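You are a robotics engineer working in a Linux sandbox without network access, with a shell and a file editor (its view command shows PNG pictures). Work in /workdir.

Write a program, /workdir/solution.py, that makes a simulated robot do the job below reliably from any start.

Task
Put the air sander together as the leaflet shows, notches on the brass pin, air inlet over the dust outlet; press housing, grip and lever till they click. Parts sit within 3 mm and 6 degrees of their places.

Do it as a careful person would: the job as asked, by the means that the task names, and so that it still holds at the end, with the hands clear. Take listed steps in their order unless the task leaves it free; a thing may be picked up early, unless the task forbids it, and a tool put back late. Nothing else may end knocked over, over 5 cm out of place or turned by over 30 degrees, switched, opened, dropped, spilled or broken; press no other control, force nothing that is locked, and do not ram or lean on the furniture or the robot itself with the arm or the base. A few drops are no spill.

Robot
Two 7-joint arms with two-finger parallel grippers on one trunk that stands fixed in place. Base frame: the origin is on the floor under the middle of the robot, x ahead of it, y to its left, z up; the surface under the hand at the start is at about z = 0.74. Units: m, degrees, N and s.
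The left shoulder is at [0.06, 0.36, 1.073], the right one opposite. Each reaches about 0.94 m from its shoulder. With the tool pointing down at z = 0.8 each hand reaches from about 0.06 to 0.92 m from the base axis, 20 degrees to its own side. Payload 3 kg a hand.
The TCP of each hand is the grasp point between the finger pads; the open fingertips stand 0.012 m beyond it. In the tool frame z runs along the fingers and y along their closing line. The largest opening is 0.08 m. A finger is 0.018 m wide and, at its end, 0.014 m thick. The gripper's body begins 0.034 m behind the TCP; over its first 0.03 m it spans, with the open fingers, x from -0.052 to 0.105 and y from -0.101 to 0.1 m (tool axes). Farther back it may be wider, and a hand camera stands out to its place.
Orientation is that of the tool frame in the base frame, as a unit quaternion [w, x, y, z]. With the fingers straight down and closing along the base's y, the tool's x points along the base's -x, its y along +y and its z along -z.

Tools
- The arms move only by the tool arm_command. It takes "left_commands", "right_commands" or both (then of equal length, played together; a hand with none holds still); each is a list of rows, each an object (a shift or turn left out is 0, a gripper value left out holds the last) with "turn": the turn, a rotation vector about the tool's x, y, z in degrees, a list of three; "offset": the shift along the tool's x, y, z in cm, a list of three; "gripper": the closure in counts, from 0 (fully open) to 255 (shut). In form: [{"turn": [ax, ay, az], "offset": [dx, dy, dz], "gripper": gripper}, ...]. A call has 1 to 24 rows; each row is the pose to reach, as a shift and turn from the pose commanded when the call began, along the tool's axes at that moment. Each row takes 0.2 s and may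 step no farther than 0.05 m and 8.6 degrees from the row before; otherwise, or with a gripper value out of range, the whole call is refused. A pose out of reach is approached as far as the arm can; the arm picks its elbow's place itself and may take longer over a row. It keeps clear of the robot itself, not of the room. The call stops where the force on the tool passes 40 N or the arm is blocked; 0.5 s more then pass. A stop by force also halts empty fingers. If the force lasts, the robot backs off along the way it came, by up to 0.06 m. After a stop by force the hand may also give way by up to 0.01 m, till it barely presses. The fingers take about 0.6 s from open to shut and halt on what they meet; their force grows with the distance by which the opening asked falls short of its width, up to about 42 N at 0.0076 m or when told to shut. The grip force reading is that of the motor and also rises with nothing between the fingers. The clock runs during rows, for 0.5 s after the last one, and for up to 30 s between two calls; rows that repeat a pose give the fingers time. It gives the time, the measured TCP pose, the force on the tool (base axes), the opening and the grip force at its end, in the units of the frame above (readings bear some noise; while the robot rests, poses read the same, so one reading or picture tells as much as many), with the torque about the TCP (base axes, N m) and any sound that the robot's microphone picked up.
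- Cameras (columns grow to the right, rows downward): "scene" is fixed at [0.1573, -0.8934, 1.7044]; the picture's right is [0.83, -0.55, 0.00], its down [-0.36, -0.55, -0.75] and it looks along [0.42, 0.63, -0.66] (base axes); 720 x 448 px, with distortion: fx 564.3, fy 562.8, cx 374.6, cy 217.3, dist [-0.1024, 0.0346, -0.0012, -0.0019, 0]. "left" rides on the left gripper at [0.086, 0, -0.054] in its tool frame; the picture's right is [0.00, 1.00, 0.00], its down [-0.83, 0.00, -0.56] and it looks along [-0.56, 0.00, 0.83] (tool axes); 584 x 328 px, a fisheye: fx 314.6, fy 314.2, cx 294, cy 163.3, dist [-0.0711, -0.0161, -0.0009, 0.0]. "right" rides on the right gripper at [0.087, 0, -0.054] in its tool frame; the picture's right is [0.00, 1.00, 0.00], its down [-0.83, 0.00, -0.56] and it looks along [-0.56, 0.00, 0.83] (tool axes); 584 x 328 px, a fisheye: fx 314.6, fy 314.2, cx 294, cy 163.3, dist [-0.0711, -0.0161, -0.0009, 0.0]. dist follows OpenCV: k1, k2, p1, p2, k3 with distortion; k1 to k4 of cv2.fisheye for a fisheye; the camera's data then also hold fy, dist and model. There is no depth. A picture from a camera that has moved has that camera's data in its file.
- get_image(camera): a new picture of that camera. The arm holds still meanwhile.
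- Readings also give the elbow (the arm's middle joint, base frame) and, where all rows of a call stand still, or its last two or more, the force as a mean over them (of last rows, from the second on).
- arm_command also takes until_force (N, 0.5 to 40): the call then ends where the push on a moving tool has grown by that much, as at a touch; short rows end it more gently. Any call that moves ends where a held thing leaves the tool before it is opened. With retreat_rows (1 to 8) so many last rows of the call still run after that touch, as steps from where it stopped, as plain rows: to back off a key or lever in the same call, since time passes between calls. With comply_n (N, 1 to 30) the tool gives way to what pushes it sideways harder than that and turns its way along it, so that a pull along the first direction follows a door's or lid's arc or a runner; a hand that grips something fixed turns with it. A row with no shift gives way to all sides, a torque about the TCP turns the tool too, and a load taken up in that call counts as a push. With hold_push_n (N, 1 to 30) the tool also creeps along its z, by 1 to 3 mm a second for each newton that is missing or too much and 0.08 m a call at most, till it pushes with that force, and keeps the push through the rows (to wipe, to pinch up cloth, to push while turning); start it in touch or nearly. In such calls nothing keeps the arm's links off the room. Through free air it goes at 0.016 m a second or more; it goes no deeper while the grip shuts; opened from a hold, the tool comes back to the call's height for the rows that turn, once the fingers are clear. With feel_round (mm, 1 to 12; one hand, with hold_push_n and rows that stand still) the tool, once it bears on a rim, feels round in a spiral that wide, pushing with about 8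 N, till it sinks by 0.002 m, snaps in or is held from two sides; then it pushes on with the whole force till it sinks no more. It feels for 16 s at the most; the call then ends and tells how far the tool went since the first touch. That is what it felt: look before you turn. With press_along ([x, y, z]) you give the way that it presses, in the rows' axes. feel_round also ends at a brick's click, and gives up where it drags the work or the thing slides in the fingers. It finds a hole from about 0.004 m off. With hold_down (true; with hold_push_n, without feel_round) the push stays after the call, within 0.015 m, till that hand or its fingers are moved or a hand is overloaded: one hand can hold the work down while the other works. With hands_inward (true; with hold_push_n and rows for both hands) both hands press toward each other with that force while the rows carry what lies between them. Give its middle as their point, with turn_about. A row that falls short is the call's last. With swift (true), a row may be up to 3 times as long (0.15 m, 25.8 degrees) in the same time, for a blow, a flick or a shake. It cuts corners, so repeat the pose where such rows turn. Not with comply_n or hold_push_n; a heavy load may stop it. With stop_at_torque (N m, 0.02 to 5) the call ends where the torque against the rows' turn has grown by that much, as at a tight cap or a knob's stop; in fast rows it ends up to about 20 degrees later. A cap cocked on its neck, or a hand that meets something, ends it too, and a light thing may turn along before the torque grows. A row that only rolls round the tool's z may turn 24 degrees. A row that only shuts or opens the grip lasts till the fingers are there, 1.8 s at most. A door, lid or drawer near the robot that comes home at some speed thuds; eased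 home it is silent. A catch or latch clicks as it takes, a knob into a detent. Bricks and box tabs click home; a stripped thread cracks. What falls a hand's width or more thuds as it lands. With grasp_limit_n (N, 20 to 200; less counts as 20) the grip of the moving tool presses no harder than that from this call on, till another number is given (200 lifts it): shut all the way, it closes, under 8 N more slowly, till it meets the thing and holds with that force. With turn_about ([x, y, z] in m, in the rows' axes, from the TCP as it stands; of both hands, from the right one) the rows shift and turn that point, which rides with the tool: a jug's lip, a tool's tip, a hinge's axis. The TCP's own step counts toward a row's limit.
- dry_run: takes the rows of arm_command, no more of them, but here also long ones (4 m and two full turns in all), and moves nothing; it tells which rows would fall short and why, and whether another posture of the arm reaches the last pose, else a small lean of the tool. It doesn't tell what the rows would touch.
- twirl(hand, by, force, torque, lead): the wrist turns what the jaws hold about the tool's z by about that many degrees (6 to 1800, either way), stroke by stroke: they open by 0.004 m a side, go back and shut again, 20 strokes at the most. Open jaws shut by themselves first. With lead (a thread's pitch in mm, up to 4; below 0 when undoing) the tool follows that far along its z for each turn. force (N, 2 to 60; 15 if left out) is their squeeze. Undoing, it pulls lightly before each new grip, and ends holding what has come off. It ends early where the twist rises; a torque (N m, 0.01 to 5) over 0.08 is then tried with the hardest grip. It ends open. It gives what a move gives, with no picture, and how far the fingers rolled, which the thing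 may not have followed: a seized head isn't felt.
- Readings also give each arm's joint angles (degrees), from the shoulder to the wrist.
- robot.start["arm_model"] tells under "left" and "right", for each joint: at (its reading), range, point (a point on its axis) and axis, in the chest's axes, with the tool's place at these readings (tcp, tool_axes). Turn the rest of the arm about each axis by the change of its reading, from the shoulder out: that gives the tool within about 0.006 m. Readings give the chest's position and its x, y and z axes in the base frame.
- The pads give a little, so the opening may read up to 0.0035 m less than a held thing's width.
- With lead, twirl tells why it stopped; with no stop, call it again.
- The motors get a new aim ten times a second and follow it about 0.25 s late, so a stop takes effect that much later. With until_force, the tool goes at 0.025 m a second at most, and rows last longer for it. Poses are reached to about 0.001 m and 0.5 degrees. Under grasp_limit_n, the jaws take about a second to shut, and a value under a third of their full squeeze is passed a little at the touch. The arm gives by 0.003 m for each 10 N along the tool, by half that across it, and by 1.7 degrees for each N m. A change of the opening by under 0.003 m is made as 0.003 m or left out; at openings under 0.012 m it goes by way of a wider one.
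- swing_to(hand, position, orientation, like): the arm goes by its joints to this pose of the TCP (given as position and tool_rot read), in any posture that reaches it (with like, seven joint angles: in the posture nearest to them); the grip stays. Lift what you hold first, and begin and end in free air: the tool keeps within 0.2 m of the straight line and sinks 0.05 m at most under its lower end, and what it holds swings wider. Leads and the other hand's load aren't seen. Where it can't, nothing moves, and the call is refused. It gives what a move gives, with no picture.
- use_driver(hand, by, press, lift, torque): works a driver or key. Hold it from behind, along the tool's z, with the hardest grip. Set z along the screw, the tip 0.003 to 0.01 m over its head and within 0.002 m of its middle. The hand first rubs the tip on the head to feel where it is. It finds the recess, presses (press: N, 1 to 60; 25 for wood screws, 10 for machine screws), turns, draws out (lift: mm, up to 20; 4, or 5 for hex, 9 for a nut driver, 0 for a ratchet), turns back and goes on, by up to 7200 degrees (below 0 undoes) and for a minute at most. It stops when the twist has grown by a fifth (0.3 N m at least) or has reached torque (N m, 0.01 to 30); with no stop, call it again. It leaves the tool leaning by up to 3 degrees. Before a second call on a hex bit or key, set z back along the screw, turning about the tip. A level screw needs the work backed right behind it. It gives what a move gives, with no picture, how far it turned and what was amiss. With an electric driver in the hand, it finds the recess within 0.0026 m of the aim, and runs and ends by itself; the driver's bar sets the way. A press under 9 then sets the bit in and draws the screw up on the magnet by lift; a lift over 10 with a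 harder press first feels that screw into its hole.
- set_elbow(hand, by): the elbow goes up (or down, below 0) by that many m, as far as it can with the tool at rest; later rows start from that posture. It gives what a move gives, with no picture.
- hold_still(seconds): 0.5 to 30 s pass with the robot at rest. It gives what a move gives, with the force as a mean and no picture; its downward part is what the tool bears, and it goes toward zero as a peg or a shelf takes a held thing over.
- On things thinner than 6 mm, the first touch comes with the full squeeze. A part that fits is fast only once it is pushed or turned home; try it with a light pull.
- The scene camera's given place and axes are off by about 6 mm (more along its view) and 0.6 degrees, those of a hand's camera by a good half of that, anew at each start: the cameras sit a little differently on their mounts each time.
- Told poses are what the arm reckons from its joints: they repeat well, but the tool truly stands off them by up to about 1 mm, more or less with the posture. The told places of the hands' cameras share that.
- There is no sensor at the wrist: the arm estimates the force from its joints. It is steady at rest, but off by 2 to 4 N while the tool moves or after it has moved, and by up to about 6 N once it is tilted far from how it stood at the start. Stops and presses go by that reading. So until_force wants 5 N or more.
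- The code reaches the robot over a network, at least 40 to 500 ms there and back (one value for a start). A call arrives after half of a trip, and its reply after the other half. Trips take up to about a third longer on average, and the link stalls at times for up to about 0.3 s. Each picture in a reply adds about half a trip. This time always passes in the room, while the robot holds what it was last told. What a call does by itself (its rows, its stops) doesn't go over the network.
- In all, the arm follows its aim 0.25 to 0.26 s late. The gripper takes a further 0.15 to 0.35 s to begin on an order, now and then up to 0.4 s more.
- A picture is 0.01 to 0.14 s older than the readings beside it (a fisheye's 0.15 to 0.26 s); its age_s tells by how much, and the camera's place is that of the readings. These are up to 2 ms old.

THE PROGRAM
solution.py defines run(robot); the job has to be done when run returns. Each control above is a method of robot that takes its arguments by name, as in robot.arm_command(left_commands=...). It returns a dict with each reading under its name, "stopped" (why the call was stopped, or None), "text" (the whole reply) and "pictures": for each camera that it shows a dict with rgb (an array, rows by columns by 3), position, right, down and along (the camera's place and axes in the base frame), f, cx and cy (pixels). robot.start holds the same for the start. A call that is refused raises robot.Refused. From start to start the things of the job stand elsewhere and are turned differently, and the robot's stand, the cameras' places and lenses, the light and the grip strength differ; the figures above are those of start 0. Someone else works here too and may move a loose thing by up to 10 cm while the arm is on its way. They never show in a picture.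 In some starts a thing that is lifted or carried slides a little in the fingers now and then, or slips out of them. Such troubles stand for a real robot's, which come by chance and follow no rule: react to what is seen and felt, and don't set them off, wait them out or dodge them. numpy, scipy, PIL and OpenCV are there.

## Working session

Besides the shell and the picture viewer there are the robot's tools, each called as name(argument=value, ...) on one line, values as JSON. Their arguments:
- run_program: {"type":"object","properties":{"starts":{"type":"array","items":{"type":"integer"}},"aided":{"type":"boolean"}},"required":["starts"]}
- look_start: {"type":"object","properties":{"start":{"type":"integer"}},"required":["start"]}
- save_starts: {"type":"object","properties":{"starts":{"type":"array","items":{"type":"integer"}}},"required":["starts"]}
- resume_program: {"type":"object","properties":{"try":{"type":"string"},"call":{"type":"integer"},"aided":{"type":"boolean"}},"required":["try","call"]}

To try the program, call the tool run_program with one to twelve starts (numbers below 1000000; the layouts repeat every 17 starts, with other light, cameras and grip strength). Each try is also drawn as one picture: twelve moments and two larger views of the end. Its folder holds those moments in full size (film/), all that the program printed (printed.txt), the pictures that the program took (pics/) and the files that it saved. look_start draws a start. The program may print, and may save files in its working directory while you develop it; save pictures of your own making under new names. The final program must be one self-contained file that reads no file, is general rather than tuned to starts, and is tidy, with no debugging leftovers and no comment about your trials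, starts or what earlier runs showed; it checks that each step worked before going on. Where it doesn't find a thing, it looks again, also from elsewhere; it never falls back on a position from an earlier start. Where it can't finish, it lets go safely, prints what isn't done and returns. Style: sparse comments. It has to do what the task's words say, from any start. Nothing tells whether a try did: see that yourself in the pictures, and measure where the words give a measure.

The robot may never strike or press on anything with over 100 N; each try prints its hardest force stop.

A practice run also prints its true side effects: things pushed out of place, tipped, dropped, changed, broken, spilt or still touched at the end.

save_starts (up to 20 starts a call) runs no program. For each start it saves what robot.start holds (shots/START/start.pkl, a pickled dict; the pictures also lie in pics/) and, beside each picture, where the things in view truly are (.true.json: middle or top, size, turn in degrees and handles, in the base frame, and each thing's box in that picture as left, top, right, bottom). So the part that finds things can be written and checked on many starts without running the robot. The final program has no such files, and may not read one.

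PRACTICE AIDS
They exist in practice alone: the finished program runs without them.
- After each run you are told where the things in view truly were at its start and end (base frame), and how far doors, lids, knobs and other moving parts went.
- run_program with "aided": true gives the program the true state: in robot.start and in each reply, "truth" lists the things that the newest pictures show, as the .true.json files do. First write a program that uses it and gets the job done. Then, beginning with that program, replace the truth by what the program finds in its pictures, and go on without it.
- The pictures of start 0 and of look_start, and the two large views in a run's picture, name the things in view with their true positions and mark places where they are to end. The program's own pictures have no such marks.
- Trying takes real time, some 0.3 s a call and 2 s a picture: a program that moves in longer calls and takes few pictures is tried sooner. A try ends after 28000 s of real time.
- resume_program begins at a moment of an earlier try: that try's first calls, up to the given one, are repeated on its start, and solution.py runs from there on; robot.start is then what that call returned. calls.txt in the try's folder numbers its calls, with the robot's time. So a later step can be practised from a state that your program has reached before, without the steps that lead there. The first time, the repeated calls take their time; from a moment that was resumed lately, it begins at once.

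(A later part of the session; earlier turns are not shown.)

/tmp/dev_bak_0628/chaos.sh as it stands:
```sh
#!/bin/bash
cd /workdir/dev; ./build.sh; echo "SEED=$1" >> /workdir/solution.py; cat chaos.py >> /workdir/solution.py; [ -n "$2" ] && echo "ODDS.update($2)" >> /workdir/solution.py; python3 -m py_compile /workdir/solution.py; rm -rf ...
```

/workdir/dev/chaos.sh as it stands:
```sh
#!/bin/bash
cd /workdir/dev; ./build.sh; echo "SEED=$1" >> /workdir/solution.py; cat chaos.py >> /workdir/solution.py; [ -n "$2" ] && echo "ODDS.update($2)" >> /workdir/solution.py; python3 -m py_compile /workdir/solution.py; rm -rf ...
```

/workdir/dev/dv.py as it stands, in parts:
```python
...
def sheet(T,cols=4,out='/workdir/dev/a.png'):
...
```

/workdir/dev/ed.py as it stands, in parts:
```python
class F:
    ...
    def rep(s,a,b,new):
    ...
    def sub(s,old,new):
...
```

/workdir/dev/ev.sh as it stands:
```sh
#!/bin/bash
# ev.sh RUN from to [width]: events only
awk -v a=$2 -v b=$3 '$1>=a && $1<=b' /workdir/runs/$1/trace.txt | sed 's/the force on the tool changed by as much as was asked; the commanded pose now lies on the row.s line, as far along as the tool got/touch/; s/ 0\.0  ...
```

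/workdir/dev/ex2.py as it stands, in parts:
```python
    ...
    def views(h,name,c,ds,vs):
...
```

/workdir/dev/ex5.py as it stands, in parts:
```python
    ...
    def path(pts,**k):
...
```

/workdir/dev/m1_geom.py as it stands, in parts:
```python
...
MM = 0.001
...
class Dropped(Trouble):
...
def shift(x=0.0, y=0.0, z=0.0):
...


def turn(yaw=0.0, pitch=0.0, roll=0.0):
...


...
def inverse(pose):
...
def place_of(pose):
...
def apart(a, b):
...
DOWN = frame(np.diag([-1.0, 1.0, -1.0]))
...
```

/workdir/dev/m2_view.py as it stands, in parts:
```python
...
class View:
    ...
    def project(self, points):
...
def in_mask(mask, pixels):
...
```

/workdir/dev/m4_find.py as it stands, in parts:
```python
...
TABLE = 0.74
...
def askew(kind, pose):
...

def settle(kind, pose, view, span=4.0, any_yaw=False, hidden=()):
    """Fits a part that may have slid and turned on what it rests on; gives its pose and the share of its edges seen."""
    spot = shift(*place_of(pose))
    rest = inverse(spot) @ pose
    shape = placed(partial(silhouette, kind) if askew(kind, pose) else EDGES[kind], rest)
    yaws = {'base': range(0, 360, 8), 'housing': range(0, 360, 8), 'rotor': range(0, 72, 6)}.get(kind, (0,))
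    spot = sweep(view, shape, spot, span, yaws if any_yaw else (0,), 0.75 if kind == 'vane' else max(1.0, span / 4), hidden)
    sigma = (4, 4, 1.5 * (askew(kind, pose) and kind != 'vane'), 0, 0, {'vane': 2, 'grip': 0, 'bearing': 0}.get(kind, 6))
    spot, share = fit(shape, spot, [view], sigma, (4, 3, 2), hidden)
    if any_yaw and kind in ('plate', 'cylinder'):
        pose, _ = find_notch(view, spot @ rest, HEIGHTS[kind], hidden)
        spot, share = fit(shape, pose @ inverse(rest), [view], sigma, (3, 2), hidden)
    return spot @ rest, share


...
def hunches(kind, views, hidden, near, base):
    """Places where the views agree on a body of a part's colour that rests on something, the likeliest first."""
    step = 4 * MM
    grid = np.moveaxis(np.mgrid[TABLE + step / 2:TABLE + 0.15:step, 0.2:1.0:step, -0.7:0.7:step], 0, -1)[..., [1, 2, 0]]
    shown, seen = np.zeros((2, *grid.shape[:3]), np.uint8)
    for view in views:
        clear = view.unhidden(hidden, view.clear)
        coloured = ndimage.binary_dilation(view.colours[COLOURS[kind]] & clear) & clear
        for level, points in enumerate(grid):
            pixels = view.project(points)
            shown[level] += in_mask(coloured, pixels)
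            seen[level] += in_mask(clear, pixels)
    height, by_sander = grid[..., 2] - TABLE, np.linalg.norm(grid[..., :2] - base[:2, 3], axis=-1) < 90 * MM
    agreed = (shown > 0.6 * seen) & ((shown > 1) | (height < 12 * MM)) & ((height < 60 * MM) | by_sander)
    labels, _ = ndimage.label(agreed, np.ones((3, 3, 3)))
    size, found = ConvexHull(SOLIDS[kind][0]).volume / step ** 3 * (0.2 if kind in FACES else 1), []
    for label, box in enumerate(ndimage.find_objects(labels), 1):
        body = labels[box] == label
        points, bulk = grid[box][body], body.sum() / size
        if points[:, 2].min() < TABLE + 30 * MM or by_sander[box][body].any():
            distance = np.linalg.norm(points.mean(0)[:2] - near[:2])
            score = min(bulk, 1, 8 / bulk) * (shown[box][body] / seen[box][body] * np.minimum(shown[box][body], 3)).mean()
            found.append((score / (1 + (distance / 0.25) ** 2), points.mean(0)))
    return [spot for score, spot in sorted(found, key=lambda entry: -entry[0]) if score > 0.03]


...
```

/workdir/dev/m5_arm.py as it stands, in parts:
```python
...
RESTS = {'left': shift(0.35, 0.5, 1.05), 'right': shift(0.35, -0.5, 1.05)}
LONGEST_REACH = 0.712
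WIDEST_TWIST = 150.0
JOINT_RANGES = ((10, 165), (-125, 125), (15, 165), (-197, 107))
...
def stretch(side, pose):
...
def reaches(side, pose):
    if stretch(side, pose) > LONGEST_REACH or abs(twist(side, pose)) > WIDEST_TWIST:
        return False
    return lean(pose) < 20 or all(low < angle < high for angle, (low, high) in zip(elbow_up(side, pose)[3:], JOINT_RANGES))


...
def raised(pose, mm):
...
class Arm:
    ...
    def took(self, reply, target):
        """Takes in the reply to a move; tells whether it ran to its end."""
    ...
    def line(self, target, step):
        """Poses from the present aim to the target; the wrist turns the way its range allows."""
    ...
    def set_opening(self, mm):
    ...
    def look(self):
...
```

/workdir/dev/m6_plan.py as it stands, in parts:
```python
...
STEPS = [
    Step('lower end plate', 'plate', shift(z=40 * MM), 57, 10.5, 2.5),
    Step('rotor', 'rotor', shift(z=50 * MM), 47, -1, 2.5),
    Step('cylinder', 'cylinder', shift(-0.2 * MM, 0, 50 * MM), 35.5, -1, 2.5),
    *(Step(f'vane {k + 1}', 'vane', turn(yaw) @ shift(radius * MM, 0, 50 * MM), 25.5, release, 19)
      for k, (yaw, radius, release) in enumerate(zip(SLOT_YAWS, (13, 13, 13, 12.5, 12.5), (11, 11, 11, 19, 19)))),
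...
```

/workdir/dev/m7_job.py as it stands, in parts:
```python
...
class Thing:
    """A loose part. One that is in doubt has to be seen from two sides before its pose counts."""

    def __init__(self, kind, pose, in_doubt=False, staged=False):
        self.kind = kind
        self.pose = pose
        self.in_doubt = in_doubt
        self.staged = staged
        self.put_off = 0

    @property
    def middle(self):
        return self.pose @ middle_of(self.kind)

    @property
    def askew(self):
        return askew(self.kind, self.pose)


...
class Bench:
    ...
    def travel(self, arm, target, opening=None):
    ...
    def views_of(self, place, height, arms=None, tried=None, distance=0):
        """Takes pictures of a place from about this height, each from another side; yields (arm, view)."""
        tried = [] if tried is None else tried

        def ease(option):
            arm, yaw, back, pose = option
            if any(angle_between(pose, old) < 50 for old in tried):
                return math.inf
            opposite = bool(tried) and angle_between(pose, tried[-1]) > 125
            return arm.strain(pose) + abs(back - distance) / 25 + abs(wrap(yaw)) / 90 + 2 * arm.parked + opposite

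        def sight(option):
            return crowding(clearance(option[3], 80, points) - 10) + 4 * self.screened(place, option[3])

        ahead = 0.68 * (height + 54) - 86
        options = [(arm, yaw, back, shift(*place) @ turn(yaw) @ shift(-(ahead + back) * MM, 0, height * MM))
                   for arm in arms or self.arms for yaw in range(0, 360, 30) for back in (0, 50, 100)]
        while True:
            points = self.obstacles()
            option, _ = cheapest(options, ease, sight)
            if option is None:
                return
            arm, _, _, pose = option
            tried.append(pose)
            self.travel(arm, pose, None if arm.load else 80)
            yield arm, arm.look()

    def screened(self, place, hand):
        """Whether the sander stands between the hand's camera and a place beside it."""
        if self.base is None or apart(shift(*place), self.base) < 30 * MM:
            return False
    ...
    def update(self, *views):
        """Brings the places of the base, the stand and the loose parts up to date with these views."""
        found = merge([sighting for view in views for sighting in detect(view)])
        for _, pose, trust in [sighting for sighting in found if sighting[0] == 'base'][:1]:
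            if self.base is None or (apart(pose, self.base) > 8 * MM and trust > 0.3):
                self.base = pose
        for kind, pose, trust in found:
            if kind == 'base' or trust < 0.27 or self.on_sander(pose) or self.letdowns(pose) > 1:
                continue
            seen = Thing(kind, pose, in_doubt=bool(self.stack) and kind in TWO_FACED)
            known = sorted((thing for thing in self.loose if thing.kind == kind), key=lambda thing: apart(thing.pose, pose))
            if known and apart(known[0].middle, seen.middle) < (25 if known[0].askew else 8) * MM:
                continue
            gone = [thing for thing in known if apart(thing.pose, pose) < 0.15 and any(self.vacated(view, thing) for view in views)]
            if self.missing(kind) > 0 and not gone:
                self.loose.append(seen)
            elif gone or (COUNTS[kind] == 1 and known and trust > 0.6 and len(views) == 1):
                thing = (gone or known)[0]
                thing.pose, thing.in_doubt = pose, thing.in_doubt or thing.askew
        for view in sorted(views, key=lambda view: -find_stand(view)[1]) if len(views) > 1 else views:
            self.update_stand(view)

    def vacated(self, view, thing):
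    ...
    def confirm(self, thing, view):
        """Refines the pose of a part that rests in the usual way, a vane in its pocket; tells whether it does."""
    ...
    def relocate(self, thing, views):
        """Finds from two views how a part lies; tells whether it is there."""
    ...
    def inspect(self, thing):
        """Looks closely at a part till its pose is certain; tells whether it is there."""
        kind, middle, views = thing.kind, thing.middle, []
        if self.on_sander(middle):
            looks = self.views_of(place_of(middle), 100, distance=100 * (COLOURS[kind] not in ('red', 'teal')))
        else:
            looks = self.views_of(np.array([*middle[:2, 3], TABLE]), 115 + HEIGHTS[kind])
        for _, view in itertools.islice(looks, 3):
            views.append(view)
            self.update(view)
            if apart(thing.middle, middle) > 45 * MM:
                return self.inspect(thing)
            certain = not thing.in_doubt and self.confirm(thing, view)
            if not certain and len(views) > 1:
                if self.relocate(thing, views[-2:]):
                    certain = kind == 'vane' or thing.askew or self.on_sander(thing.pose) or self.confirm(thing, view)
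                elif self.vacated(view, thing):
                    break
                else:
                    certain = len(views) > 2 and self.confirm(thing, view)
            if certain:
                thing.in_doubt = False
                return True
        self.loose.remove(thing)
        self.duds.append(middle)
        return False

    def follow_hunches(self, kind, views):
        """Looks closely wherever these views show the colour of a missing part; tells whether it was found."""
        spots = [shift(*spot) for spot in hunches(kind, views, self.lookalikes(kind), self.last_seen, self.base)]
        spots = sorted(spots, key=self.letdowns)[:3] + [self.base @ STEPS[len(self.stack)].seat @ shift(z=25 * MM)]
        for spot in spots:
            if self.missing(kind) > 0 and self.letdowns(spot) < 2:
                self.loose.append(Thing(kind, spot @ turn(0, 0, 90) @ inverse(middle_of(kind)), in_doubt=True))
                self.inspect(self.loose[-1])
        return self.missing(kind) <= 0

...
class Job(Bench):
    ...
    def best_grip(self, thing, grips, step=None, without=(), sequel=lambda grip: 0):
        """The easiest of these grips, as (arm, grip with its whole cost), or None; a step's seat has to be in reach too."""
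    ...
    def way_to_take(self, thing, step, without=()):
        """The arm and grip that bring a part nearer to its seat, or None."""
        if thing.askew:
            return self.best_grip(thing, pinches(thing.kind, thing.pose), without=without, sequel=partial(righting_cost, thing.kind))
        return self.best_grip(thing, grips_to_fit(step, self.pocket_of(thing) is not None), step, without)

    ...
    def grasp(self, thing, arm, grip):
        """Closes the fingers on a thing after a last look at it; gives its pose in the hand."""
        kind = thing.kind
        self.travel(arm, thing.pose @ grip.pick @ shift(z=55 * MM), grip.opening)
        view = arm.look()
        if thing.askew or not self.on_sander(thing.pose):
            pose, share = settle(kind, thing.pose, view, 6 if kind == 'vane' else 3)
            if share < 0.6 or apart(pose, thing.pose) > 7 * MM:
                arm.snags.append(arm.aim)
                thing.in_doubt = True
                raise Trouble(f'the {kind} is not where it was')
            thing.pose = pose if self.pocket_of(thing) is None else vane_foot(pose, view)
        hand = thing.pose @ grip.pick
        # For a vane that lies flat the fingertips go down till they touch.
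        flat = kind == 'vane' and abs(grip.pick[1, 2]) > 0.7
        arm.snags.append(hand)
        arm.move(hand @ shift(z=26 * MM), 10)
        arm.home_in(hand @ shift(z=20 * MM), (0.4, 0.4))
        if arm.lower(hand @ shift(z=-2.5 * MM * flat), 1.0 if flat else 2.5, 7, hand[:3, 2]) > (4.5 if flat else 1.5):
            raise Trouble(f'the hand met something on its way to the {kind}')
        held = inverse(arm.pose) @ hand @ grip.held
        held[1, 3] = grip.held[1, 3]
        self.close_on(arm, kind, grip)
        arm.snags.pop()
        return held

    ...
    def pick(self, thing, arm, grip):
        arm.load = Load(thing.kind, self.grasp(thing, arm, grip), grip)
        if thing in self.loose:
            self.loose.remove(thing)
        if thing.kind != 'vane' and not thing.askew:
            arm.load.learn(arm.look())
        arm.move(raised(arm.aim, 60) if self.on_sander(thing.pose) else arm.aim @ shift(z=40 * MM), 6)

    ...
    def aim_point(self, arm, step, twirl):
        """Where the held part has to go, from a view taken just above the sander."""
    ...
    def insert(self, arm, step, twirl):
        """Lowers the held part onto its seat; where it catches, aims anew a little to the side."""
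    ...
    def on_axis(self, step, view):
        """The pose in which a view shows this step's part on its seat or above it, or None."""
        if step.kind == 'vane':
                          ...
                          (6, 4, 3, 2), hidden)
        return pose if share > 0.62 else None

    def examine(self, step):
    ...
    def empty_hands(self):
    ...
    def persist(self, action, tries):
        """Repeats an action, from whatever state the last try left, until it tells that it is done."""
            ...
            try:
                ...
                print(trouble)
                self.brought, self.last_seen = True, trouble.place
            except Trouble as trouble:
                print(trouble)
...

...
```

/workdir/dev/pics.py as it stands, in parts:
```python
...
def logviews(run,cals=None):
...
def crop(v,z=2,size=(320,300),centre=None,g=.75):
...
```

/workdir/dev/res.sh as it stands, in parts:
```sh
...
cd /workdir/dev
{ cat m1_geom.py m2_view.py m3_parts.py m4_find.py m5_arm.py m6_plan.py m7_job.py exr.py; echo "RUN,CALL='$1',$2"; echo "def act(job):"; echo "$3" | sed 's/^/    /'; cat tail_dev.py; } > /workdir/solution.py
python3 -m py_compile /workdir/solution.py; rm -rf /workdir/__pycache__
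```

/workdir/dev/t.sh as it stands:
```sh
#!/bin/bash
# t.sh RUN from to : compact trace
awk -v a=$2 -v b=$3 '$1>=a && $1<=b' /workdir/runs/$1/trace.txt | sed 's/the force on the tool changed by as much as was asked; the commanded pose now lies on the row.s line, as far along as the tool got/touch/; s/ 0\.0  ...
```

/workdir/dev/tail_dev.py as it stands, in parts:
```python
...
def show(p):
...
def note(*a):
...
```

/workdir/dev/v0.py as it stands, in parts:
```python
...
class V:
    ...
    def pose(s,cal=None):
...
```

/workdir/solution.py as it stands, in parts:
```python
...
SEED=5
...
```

```bash
cd /workdir/dev; cat > sides.py <<'E'
from pics import *
def best(run,name,flipped,k=2):
    V=logviews(run);out=[]
    for v in V.values():
        for t in v.truth or []:
            if name in t['name'] and (t['tilt']>170 if flipped else t['tilt']<3) and t['centre'][2]<.76:
                c=np.array(t['centre']);px=v.project(c[None])[0]
                if in_mask(v.clear,px[None])[0]: out.append((np.linalg.norm(c-place_of(v.camera)),v.n,px))
    return [crop(V[n],4,(300,280),px) for d,n,px in sorted(out,key=lambda e:e[0])[:k]]
ims=[]
for run,name in (('020_start15','end plate'),('022_start13','slotted'),('020_start16','cylinder')):
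    ims+=best(run,name,False)+best(run,name,True)
sheet(ims,4)
E
python3 sides.py
```

```text
(no output)
```

View /workdir/dev/a.png

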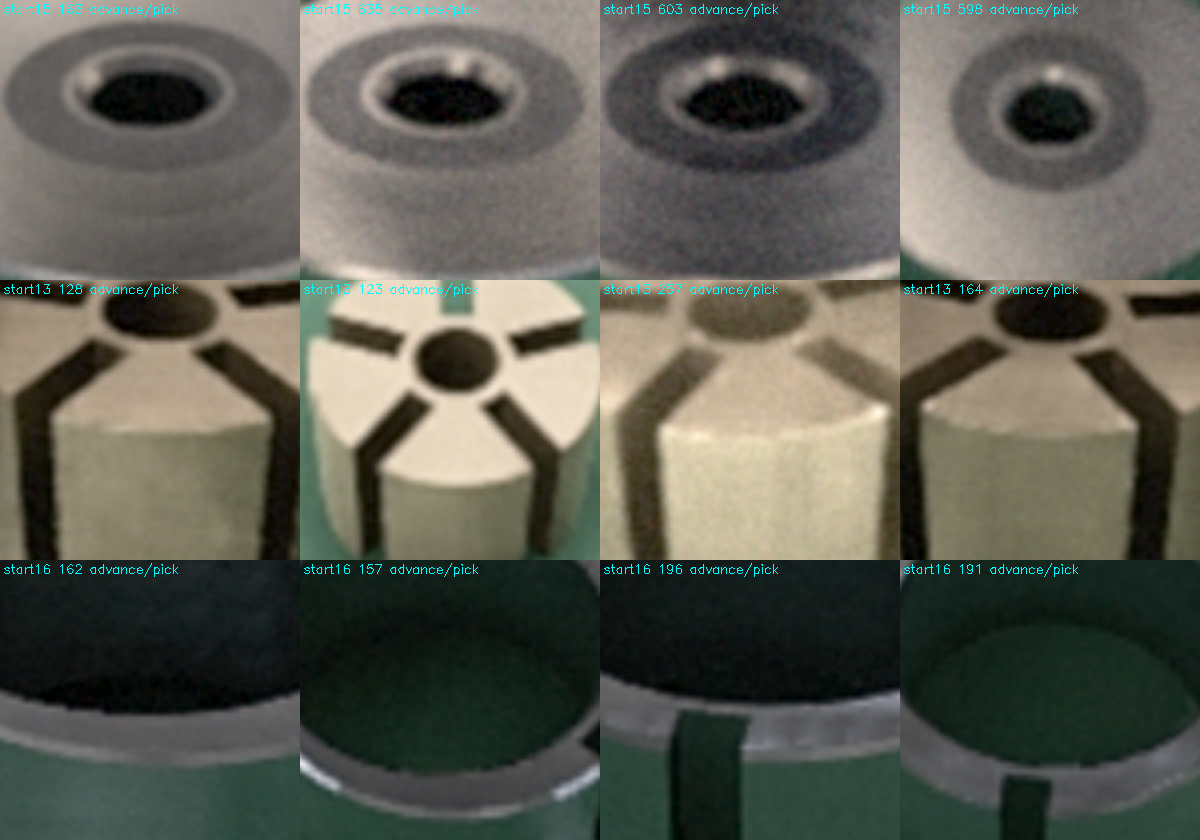

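```bash
cd /workdir/dev; cat ed.py; cat > /tmp/e.py <<'E'
import sys;sys.path.insert(0,'/workdir/dev')
from ed import F
with F('m5_arm.py') as f:
    f.sub("LONGEST_REACH = 0.712\n","SHORTEST_REACH = 0.23\nLONGEST_REACH = 0.712\n")
    f.sub("    if stretch(side, pose) > LONGEST_REACH or abs","    if not SHORTEST_REACH < stretch(side, pose) < LONGEST_REACH or abs")
with F('m7_job.py') as f:
    f.sub('''    """A loose part. One that is in doubt has to be seen from two sides before its pose counts."""
''','''    """A loose part.

    One that is in doubt has to be seen from two sides; one whose pose is rough is moved to open mat before it is fitted.
    """
''')
    f.sub("        self.staged = staged\n","        self.staged = staged\n        self.rough = False\n")
    f.sub('''            self.travel(arm, pose, None if arm.load else 80)
            yield arm, arm.look()
''','''            try:
                self.travel(arm, pose, None if arm.load else 80)
            except FellShort:
                continue
            yield arm, arm.look()
''')
    f.rep("        for _, view in itertools.islice(looks, 3):\n            views.append(view)\n            self.update(view)\n            if apart","    def follow_hunches",'''        thing.rough = False
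        for _, view in itertools.islice(looks, 3):
            views.append(view)
            self.update(view)
            if apart(thing.middle, middle) > 45 * MM:
                return self.inspect(thing)
            if not thing.in_doubt and self.confirm(thing, view):
                thing.rough = False
                return True
            if len(views) > 1 and self.relocate(thing, views[-2:]):
                thing.in_doubt = False
                thing.rough = thing.askew or (kind != 'vane' and not self.confirm(thing, view))
                if thing.askew or not thing.rough:
                    return True
            elif len(views) > 1 and not thing.rough and self.vacated(view, thing):
                break
        if not thing.rough and not (len(views) > 2 and self.confirm(thing, views[-1])):
            self.loose.remove(thing)
            self.duds.append(middle)
        return thing in self.loose

''')
    f.sub("        return pose if share > 0.62 else None\n","        return pose if share > 0.62 and pose[2, 3] > seat[2, 3] - 2.5 * MM else None\n")
    f.sub("        if thing.askew:\n            return self.best_grip(thing, pinches","        if thing.askew or thing.rough:\n            return self.best_grip(thing, pinches")
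    f.sub("        if thing.askew:\n            if not rights_itself","        if thing.askew or thing.rough:\n            if not rights_itself")
    f.sub("        if thing.kind != 'vane' and not thing.askew:\n","        if thing.kind != 'vane' and not (thing.askew or thing.rough):\n")
    f.sub("                self.brought, self.last_seen = True, trouble.place\n","                self.brought, self.last_seen = apart(shift(*trouble.place), self.base) < 0.12, trouble.place\n")
with F('m4_find.py') as f:
    f.sub("0.2:1.0:step, -0.7:0.7:step], 0, -1)[..., [1, 2, 0]]","0.26:0.96:step, -0.7:0.7:step], 0, -1)[..., [1, 2, 0]]")
E
python3 /tmp/e.py; sed -n '/def inspect/,/def follow_hunches/p' m7_job.py; cat n1.py | head -40
```

```text
class F:
    def __init__(s,name): s.name=name;s.s=open(name).read()
    def rep(s,a,b,new):
        i=s.s.index(a);j=s.s.index(b,i+1) if b else len(s.s);s.s=s.s[:i]+new+s.s[j:];return s
    def sub(s,old,new):
        assert s.s.count(old)==1,(s.s.count(old),old);s.s=s.s.replace(old,new);return s
    def __enter__(s): return s
    def __exit__(s,t,*a):
        if t is None: open(s.name,'w').write(s.s)
    def inspect(self, thing):
        """Looks closely at a part till its pose is certain; tells whether it is there."""
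        kind, middle, views = thing.kind, thing.middle, []
        if self.on_sander(middle):
            looks = self.views_of(place_of(middle), 100, distance=100 * (COLOURS[kind] not in ('red', 'teal')))
        else:
            looks = self.views_of(np.array([*middle[:2, 3], TABLE]), 115 + HEIGHTS[kind])
        thing.rough = False
        for _, view in itertools.islice(looks, 3):
            views.append(view)
            self.update(view)
            if apart(thing.middle, middle) > 45 * MM:
                return self.inspect(thing)
            if not thing.in_doubt and self.confirm(thing, view):
                thing.rough = False
                return True
            if len(views) > 1 and self.relocate(thing, views[-2:]):
                thing.in_doubt = False
                thing.rough = thing.askew or (kind != 'vane' and not self.confirm(thing, view))
                if thing.askew or not thing.rough:
                    return True
            elif len(views) > 1 and not thing.rough and self.vacated(view, thing):
                break
        if not thing.rough and not (len(views) > 2 and self.confirm(thing, views[-1])):
            self.loose.remove(thing)
            self.duds.append(middle)
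        return thing in self.loose

    def follow_hunches(self, kind, views):
from p1 import *
from pics import logviews
import sys,re
NAME={'plate':'end plate','rotor':'rotor','cylinder':'cylinder','vane':'vane','bearing':'bearing','housing':'housing','grip':'palm grip','lever':'throttle'}
def jobat(V,v):
    J=Job(Fake());S=[x for x in V.values() if x.tag=='prepare/survey'];first=[x for x in V.values() if x.n>S[-1].n and x.loose][0]
    L={l['n']:l for l in pickle.load(open(f'/workdir/runs/{v.run}/log.pkl','rb')) if l['kind']=='pic'}
    J.base=v.base;J.loose=[Thing(k,p) for k,p in first.loose];J.map_bench(S)
    J.stack=v.stack;J.loose=[Thing(k,p) for k,p in v.loose];J.stand=L[v.n]['stand'];return J
def truths(v,kind): return [np.array(t['centre']) for t in v.truth or [] if NAME[kind] in t['name'] and 'stand' not in t['name'] and not(kind=='rotor' and 'vane' in t['name'])]
if __name__=='__main__':
  for run in sys.argv[1:]:
    V=logviews(run);T=open(f'../runs/{run}/trace.txt').read().split('\n');last=None
    for l in T:
        m=re.match(r'\s*(\d+)\s+> search (\w+) \[(.*)\]',l)
        if not m: continue
        n,kind=int(m[1]),m[2];near=np.array([float(x) for x in m[3].split()])
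        vs=[v for k,v in V.items() if k>n][:2]
        if len(vs)<2 or not all('search' in v.tag for v in vs): continue
        J=jobat(V,vs[0])
        if J.missing(kind)<=0: continue
        known=[t.middle[:3,3] for t in J.loose if t.kind==kind]+[(J.base@s@middle_of(k))[:3,3] for k,s in J.stack if k==kind]
        tr=[c for v in vs for c in truths(v,kind) if all(np.linalg.norm(c-k)>.012 for k in known)]
        key=(kind,tuple(np.round(tr[0],2)) if tr else None)
        if key==last: continue
        last=key;t0=time.time()
        tall=J.furniture[J.furniture[:,2]>TABLE+20*MM]
        H=[s for s in hunches(kind,vs,J.lookalikes(kind),near,J.base) if not np.any((np.abs(tall[:,1]-s[1])<8*MM)&(tall[:,0]<s[0]+5*MM))]
        print(run,n,kind,'true',np.round(tr[0],3) if tr else None,'hunch dist',[round(np.linalg.norm(h-tr[0])*1e3) if tr else np.round(h,2) for h in H[:6]],len(H),f'{time.time()-t0:.1f}s',flush=True)
```

```bash
cd /workdir/dev; cat > /tmp/e.py <<'E'
import sys;sys.path.insert(0,'/workdir/dev')
from ed import F
with F('m7_job.py') as f:
    f.sub("        self.rough = False\n        self.put_off","        self.rough = self.askew\n        self.put_off")
    f.rep("        thing.rough = False\n        for _, view in itertools.islice(looks, 3):","    def follow_hunches",'''        certain = located = False
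        for _, view in itertools.islice(looks, 3):
            views.append(view)
            self.update(view)
            if apart(thing.middle, middle) > 45 * MM:
                return self.inspect(thing)
            certain = not thing.in_doubt and self.confirm(thing, view)
            if not certain and len(views) > 1:
                if self.relocate(thing, views[-2:]):
                    located, thing.in_doubt = True, False
                    certain = kind == 'vane' or thing.askew or self.confirm(thing, view)
                elif not located and self.vacated(view, thing):
                    break
                else:
                    certain = len(views) > 2 and self.confirm(thing, view)
            if certain:
                break
        thing.in_doubt, thing.rough = False, thing.askew or not certain
        if not (certain or located):
            self.loose.remove(thing)
            self.duds.append(middle)
        return certain or located

''')
    f.sub("        if thing.askew or thing.rough:\n            return self.best_grip","        if thing.rough:\n            return self.best_grip")
    f.sub("        if thing.askew or thing.rough:\n            if not rights","        if thing.rough:\n            if not rights")
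    f.sub("not (thing.askew or thing.rough):","not thing.rough:")
    f.sub("            pose, share = settle(kind, thing.pose, view, 6 if kind == 'vane' else 3)\n","            pose, share = settle(kind, thing.pose, view, 6 if kind == 'vane' else 3, rough=thing.rough)\n")
    f.sub("thing.pose, thing.in_doubt = pose, thing.in_doubt or thing.askew","thing.pose, thing.in_doubt, thing.rough = pose, thing.in_doubt or thing.rough, False")
with F('m4_find.py') as f:
    f.sub("any_yaw=False, hidden=()):","any_yaw=False, hidden=(), rough=False):")
    f.sub("partial(silhouette, kind) if askew(kind, pose) else","partial(silhouette, kind) if rough else")
    f.sub("1.5 * (askew(kind, pose) and kind != 'vane')","1.5 * (rough and kind != 'vane')")
E
python3 /tmp/e.py; grep -n "settle(" m*.py | grep -v moves; ./t.sh 022_start7 108 136 170;  ./ev.sh 022_start13 100 620 150 | grep -v "locate .* -> (None\|= relocate\|> relocate\|= examine -> \[" | head -70
```

```text
m4_find.py:122:def settle(kind, pose, view, span=4.0, any_yaw=False, hidden=(), rough=False):
m4_find.py:155:            fits = [settle(kind, guess, view, 8 if kind == 'lever' else 4, True, hidden) for guess in guesses]
m7_job.py:254:                and settle(thing.kind, thing.pose, view)[1] < 0.45)
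m7_job.py:261:        pose, share = settle(thing.kind, thing.pose if pocket is None else pocket, view, 6 if pocket is None else 4, True)
m7_job.py:276:                    and all(pocket_fill(view, pocket) > 0.8 and settle(kind, pocket, view)[1] > 0.7 for view in views)):
m7_job.py:513:            pose, share = settle(kind, thing.pose, view, 6 if kind == 'vane' else 3, rough=thing.rough)
 108 CHAOS drop plate [524.49 60.98 940.00 | -13.5 0.1 0.1]
 108 X aim_point Dropped('the plate has slipped out of the fingers')
 108 X insert Dropped('the plate has slipped out of the fingers')
 108 X advance Dropped('the plate has slipped out of the fingers')
 108 > advance lower end plate
 108 > examine lower end plate
 111 fit base_edges view111 d [0.04 -0.74 0.00 | -0.2] 0.99
 111 fit fitted_edges view111 d [-0.23 -0.06 -5.68 | 0.7 -0.0 0.0] 0.41
 115 fit base_edges view115 d [-0.14 -0.04 0.00 | -0.0] 0.95
 115 fit fitted_edges view115 d [0.28 0.20 -6.52 | -0.0 0.1 0.1] 0.51
 119 fit base_edges view119 d [0.09 0.21 0.00 | 0.0] 0.99
 119 fit fitted_edges view119 d [0.19 -0.08 -5.98 | 0.6 0.0 0.1] 0.42
 119 > search plate
 124 > inspect plate[522.38 116.65 740.00 | 75.8]
 127 settle plate -> ([521.82 113.88 740.00 | 142.1] 0.80)
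 127 notch view127 -> ([521.82 113.88 740.00 | 144.1] 0.03)
 131 settle plate -> ([521.87 114.54 740.00 | 136.2] 0.85)
 131 notch view131 -> ([521.87 114.54 740.00 | 134.2] 0.14)
 131 > relocate plate[521.87 114.54 740.00 | 136.2] (view127 view131)
 131 locate plate -> ([522.09 114.16 739.45 | 107.8] 0.92)
 131 = relocate -> True
 131 settle plate -> ([521.87 114.54 740.00 | 136.3] 0.85)
 131 notch view131 -> ([521.87 114.54 740.00 | 134.3] 0.14)
 135 settle plate -> ([521.91 114.40 740.00 | 133.8] 0.83)
 135 notch view135 -> ([521.91 114.40 740.00 | 133.8] 0.22)
 135 > pick plate[521.91 114.40 740.00 | 133.8] left Grip([0.00 0.00 15.50 | 150.0] w47/68 c10.9 0)
 119 > pick rotor[595 -225 740 | 45.5] right Grip([0 0 24 | 0.0] w33/54 c0 -144)
 133 ! heard: thud
 134 CHAOS drop rotor [592 -54 940 | 41 -0 -0.0]
 134 X advance Dropped('the rotor has slipped out of the fingers')
 145 > search rotor
 153 > pick rotor[581 -170 740 | 19.4] right Grip([0 0 24 | 80.0] w33/54 c0 144)
 169 ! heard: thud
 170 CHAOS drop rotor [589 -70 940 | 63 -0 -0.0]
 170 X advance Dropped('the rotor has slipped out of the fingers')
 181 > search rotor
 201 locate rotor -> ([509 -287 756 | 99 -90 0.0] 0.78)
 209 locate rotor -> ([508 -287 756 | 9 0 90.0] 0.84)
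 209 > pick rotor[508 -287 757 | 9 0 90.0] right Grip([0 17 12 | 0 0 -90.0] w25/43 c8 0)
 218 > hand_over right rotor
 233 > put_aside left
 248 > pick rotor[536 188 740 | 2.3] left Grip([0 0 24 | -80.0] w33/54 c0 -144)
 276 > pick cylinder[627 263 740 | -73.1] left Grip([0 0 24 | 20.0] w47/68 c0 0)
 303 > pick vane[704 -141 746 | 81.1] right Grip([-3 0 29 | 0.0] w2/28 c1 180)
 338 > pick vane[698 -182 746 | 81.2] right Grip([-3 0 29 | 0.0] w2/28 c0 180)
 347 X advance Dropped('the vane has slipped out of the fingers')
 361 > search vane
 368 > pick vane[699 -183 746 | 81.0] right Grip([-3 0 29 | 0.0] w2/28 c0 180)
 380 ! heard: thud
 381 CHAOS drop vane [685 -168 940 | 80 -0 0.0]
 381 X advance Dropped('the vane has slipped out of the fingers')
 392 > search vane
 410 locate vane -> ([630 -141 740 | 71 0 90.0] 0.97)
 418 locate vane -> ([629 -141 741 | 71 0 90.0] 0.99)
 418 > pick vane[629 -141 741 | 71 0 90.0] right Grip([-0 10 28 | 90 90 0.0] w9/20 c9 0)
 427 > hand_over right vane 2
 472 > pick vane[692 -222 746 | 81.0] right Grip([3 0 29 | 0.0] w2/28 c1 0)
 503 > pick vane[685 -261 746 | 81.0] right Grip([-3 0 29 | 0.0] w2/28 c0 180)
 530 > pick vane[679 -301 746 | 81.1] right Grip([3 0 29 | 0.0] w2/28 c1 0)
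 563 > pick plate[411 -2 740 | 151.3] right Grip([0 0 15 | -20.0] w47/68 c0 0)
 591 > pick bearing[417 159 740 | 0.0] right Grip([0 0 14 | 110.0] w22/43 c0 135)
 605 ! heard: thud
 606 ! heard: thud, thud
 606 CHAOS drop bearing [576 -11 940 | 73 0 0.0]
 606 X advance Dropped('the bearing has slipped out of the fingers')
 614 > search bearing
```

```bash
cd /workdir/dev; cp chaos.py chaos_old.py; cat > chaos.py <<'E'

# ---- drop tests: the fingers are opened on purpose on the way
ODDS={'lever':.8,'housing':.7,'grip':.7,'cylinder':.6,'rotor':.6,'plate':.4,'bearing':.6,'vane':.35}
CH={'armed':None,'done':set(),'step':0,'broken':False,'rng':None}
def rng():
    if CH['rng'] is None: CH['rng']=np.random.default_rng(int(abs(JOB[0].arms[0].mounting[0])*1e9)%100000+SEED)
    return CH['rng']
def drop_on(self,poses,k):
    load=self.load;self.load=None;rows=[];poses=poses[:k+3]
    for i,pose in enumerate(poses):
        step=DOWN@inverse(self.aim)@pose@DOWN
        rows.append({'offset':(100*place_of(step)).tolist(),'turn':Rotation.from_matrix(step[:3,:3]).as_rotvec(degrees=True).tolist()})
        if i>=k-1: rows[-1]['gripper']=int(255*(1-min(80,load.width+14)/80))
    self.took(self.robot.arm_command(**{self.side+'_commands':rows}),poses[-1])
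    self.set_opening(min(80,load.width+14))
    note('CHAOS drop',load.kind,show(self.pose));print('test drop:',load.kind,round((self.pose[2,3]-TABLE)*1e3))
    raise Dropped(load.kind,place_of(self.pose))
_swing=Arm.swing
def swing(self,target):
    if self.load and CH['armed'] and 'aim_point' in DEPTH and apart(self.aim,target)>.03:
        CH['armed']=None;poses=self.line(target,25);k=int(rng().random()**1.3*len(poses)*.9);a=max(0,k-3)
        if a: _swing(self,poses[a-1])
        drop_on(self,poses[a:],k-a)
    _swing(self,target)
Arm.swing=swing
_insert=Job.insert
class Drilled(Exception): pass
def insert(self,arm,step,twirl):
    CH['armed']=None
    if CH['step'] not in CH['done']:
        CH['done'].add(CH['step'])
        if CH['broken'] or rng().random()<ODDS[step.kind]:
            if rng().random()<.5:
                h=rng().uniform(65,190);target=raised(arm.aim,max(5,h-(arm.aim[2,3]-TABLE)/MM))@turn(0,*rng().uniform(-8,8,2)*(h>100))
                poses=arm.line(target,15);drop_on(arm,poses,len(poses)-1)
            CH['armed']=True
            if CH['broken']: self.aim_point(arm,step,twirl)
    if CH['broken']: raise Drilled()
    _insert(self,arm,step,twirl)
Job.insert=insert
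def work(self):
    self.persist(self.prepare,4);failed=[]
    for n,step in enumerate(STEPS):
        CH['step']=n
        if CH['broken'] and step.kind in('plate','vane'): continue
        try: self.persist(partial(self.advance,step),20)
        except Drilled: note('DRILLED',step.name)
        except Trouble as t:
            print('FAILED',step.name,t);note('FAILED',step.name,t)
            with suppress(Trouble): self.empty_hands()
            if step.kind=='vane': self.stack.append((step.kind,step.seat))
            else:
                CH['broken']=True;Job.examine=lambda self,step: None
    self.stack=STEPS
    self.stack=[(s.kind,s.seat) for s in STEPS] if not any(a.load for a in self.arms) else [(s.kind,s.seat) for s in STEPS[:-1]]
Job.work=work
E
./chaos.sh 1; python3 p1.py 2>&1 | tail -20
```

```text
2317 /workdir/solution.py
0 spots 1095 plL roL cyL vaR4/5/c13 <r x0 p0 gap12 drag28> vaR0/20/c2 vaR0/16/c2 vaR4/20/c4 vaR4/20/c4 plR beL hoR grL *lever:shift0w20.5* 0s
1 spots 939 plL roL cyL vaL0/31/c2 vaL0/31/c2 vaR0/29/c2 vaR0/28/c2 vaR0/25/c2 plL beL hoR grL leR0 0s
2 spots 969 plL roR cyR vaR4/8/c6 vaR4/9/c5 vaR4/10/c6 vaR4/8/c7 vaR4/9/c6 plL beR hoR grL leR180 0s
3 spots 1084 plL roL cyL vaR4/14/c4 vaR4/14/c5 vaR4/17/c3 vaR4/20/c4 vaR0/15/c4 plL beL hoL grL leR180 0s
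4 spots 948 plL roL cyL vaL0/40/c2 vaR0/40/c2 vaL0/40/c2 vaR0/40/c2 vaL0/34/c2 plL beL hoR grL leR0 0s
5 spots 1107 plL roL cyL vaR4/38/c4 vaR0/40/c4 vaR0/40/c3 vaR0/40/c3 vaR0/40/c3 plL beL hoL grL *lever:shift12w24.3* 0s
6 spots 1122 plR roL cyL <r x0 p10 gap12 drag14> *vane:shift14w9.100000000000001* NODRAW *vane:shift14w9.100000000000001* NODRAW vaR0/4/c15 vaR0/8/c7 vaR0/35/c4 plL beL hoR grL leR180 1s
7 spots 1096 plL roL cyL vaR0/40/c4 vaR0/40/c3 vaR0/40/c2 vaR0/40/c3 vaR0/40/c2 plL beL hoR grL leR180 0s
8 spots 958 plL roR cyR vaR0/40/c2 vaR0/40/c2 vaR0/40/c2 vaR0/40/c3 vaR0/40/c3 plR beL hoR grL leR0 0s
9 spots 1025 plL roL cyR vaR4/20/c3 vaR4/11/c5 vaR4/11/c4 vaR4/16/c4 vaR0/40/c3 plR beL hoR grR leR180 0s
10 spots 956 plL roL cyL vaR4/18/c3 vaR4/11/c4 vaR4/6/c9 vaR4/5/c11 vaR0/15/c3 plL beL hoL grL leR0 0s
11 spots 1108 plR roL cyL vaL4/40/c5 vaR0/38/c5 vaR0/30/c4 vaR0/20/c4 vaR4/18/c4 plL beL hoL grL leR0 0s
12 spots 1137 plR roL cyL vaR0/17/c3 vaR0/17/c2 vaR0/32/c3 vaR4/10/c5 vaR4/8/c7 plL beL hoR grL leR180 0s
13 spots 1026 plR roR cyL vaR0/34/c2 vaR0/40/c2 vaR0/40/c3 vaR0/40/c2 vaR0/40/c3 plL beL hoR grL leL180 0s
14 spots 1097 plR *rotor:shift24w32.9* *cylinder:shift24w47.4* vaR4/19/c4 vaR4/11/c6 vaR4/6/c9 <r x0 p0 gap12 drag32> vaR0/22/c3 vaR0/16/c4 *plate:shift12w46.8* beL hoR grR leR180 0s
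15 spots 1081 plL roL cyL vaR4/9/c7 vaR4/7/c9 vaR4/16/c5 vaR0/30/c5 vaR0/40/c5 plL *bearing:shift12w22.4* hoR grL leR180 0s
16 spots 1149 plL roR cyL vaR0/40/c2 vaR0/40/c2 vaR0/40/c2 vaR0/40/c3 vaR0/40/c3 plL beL hoR grL leR180 0s
```

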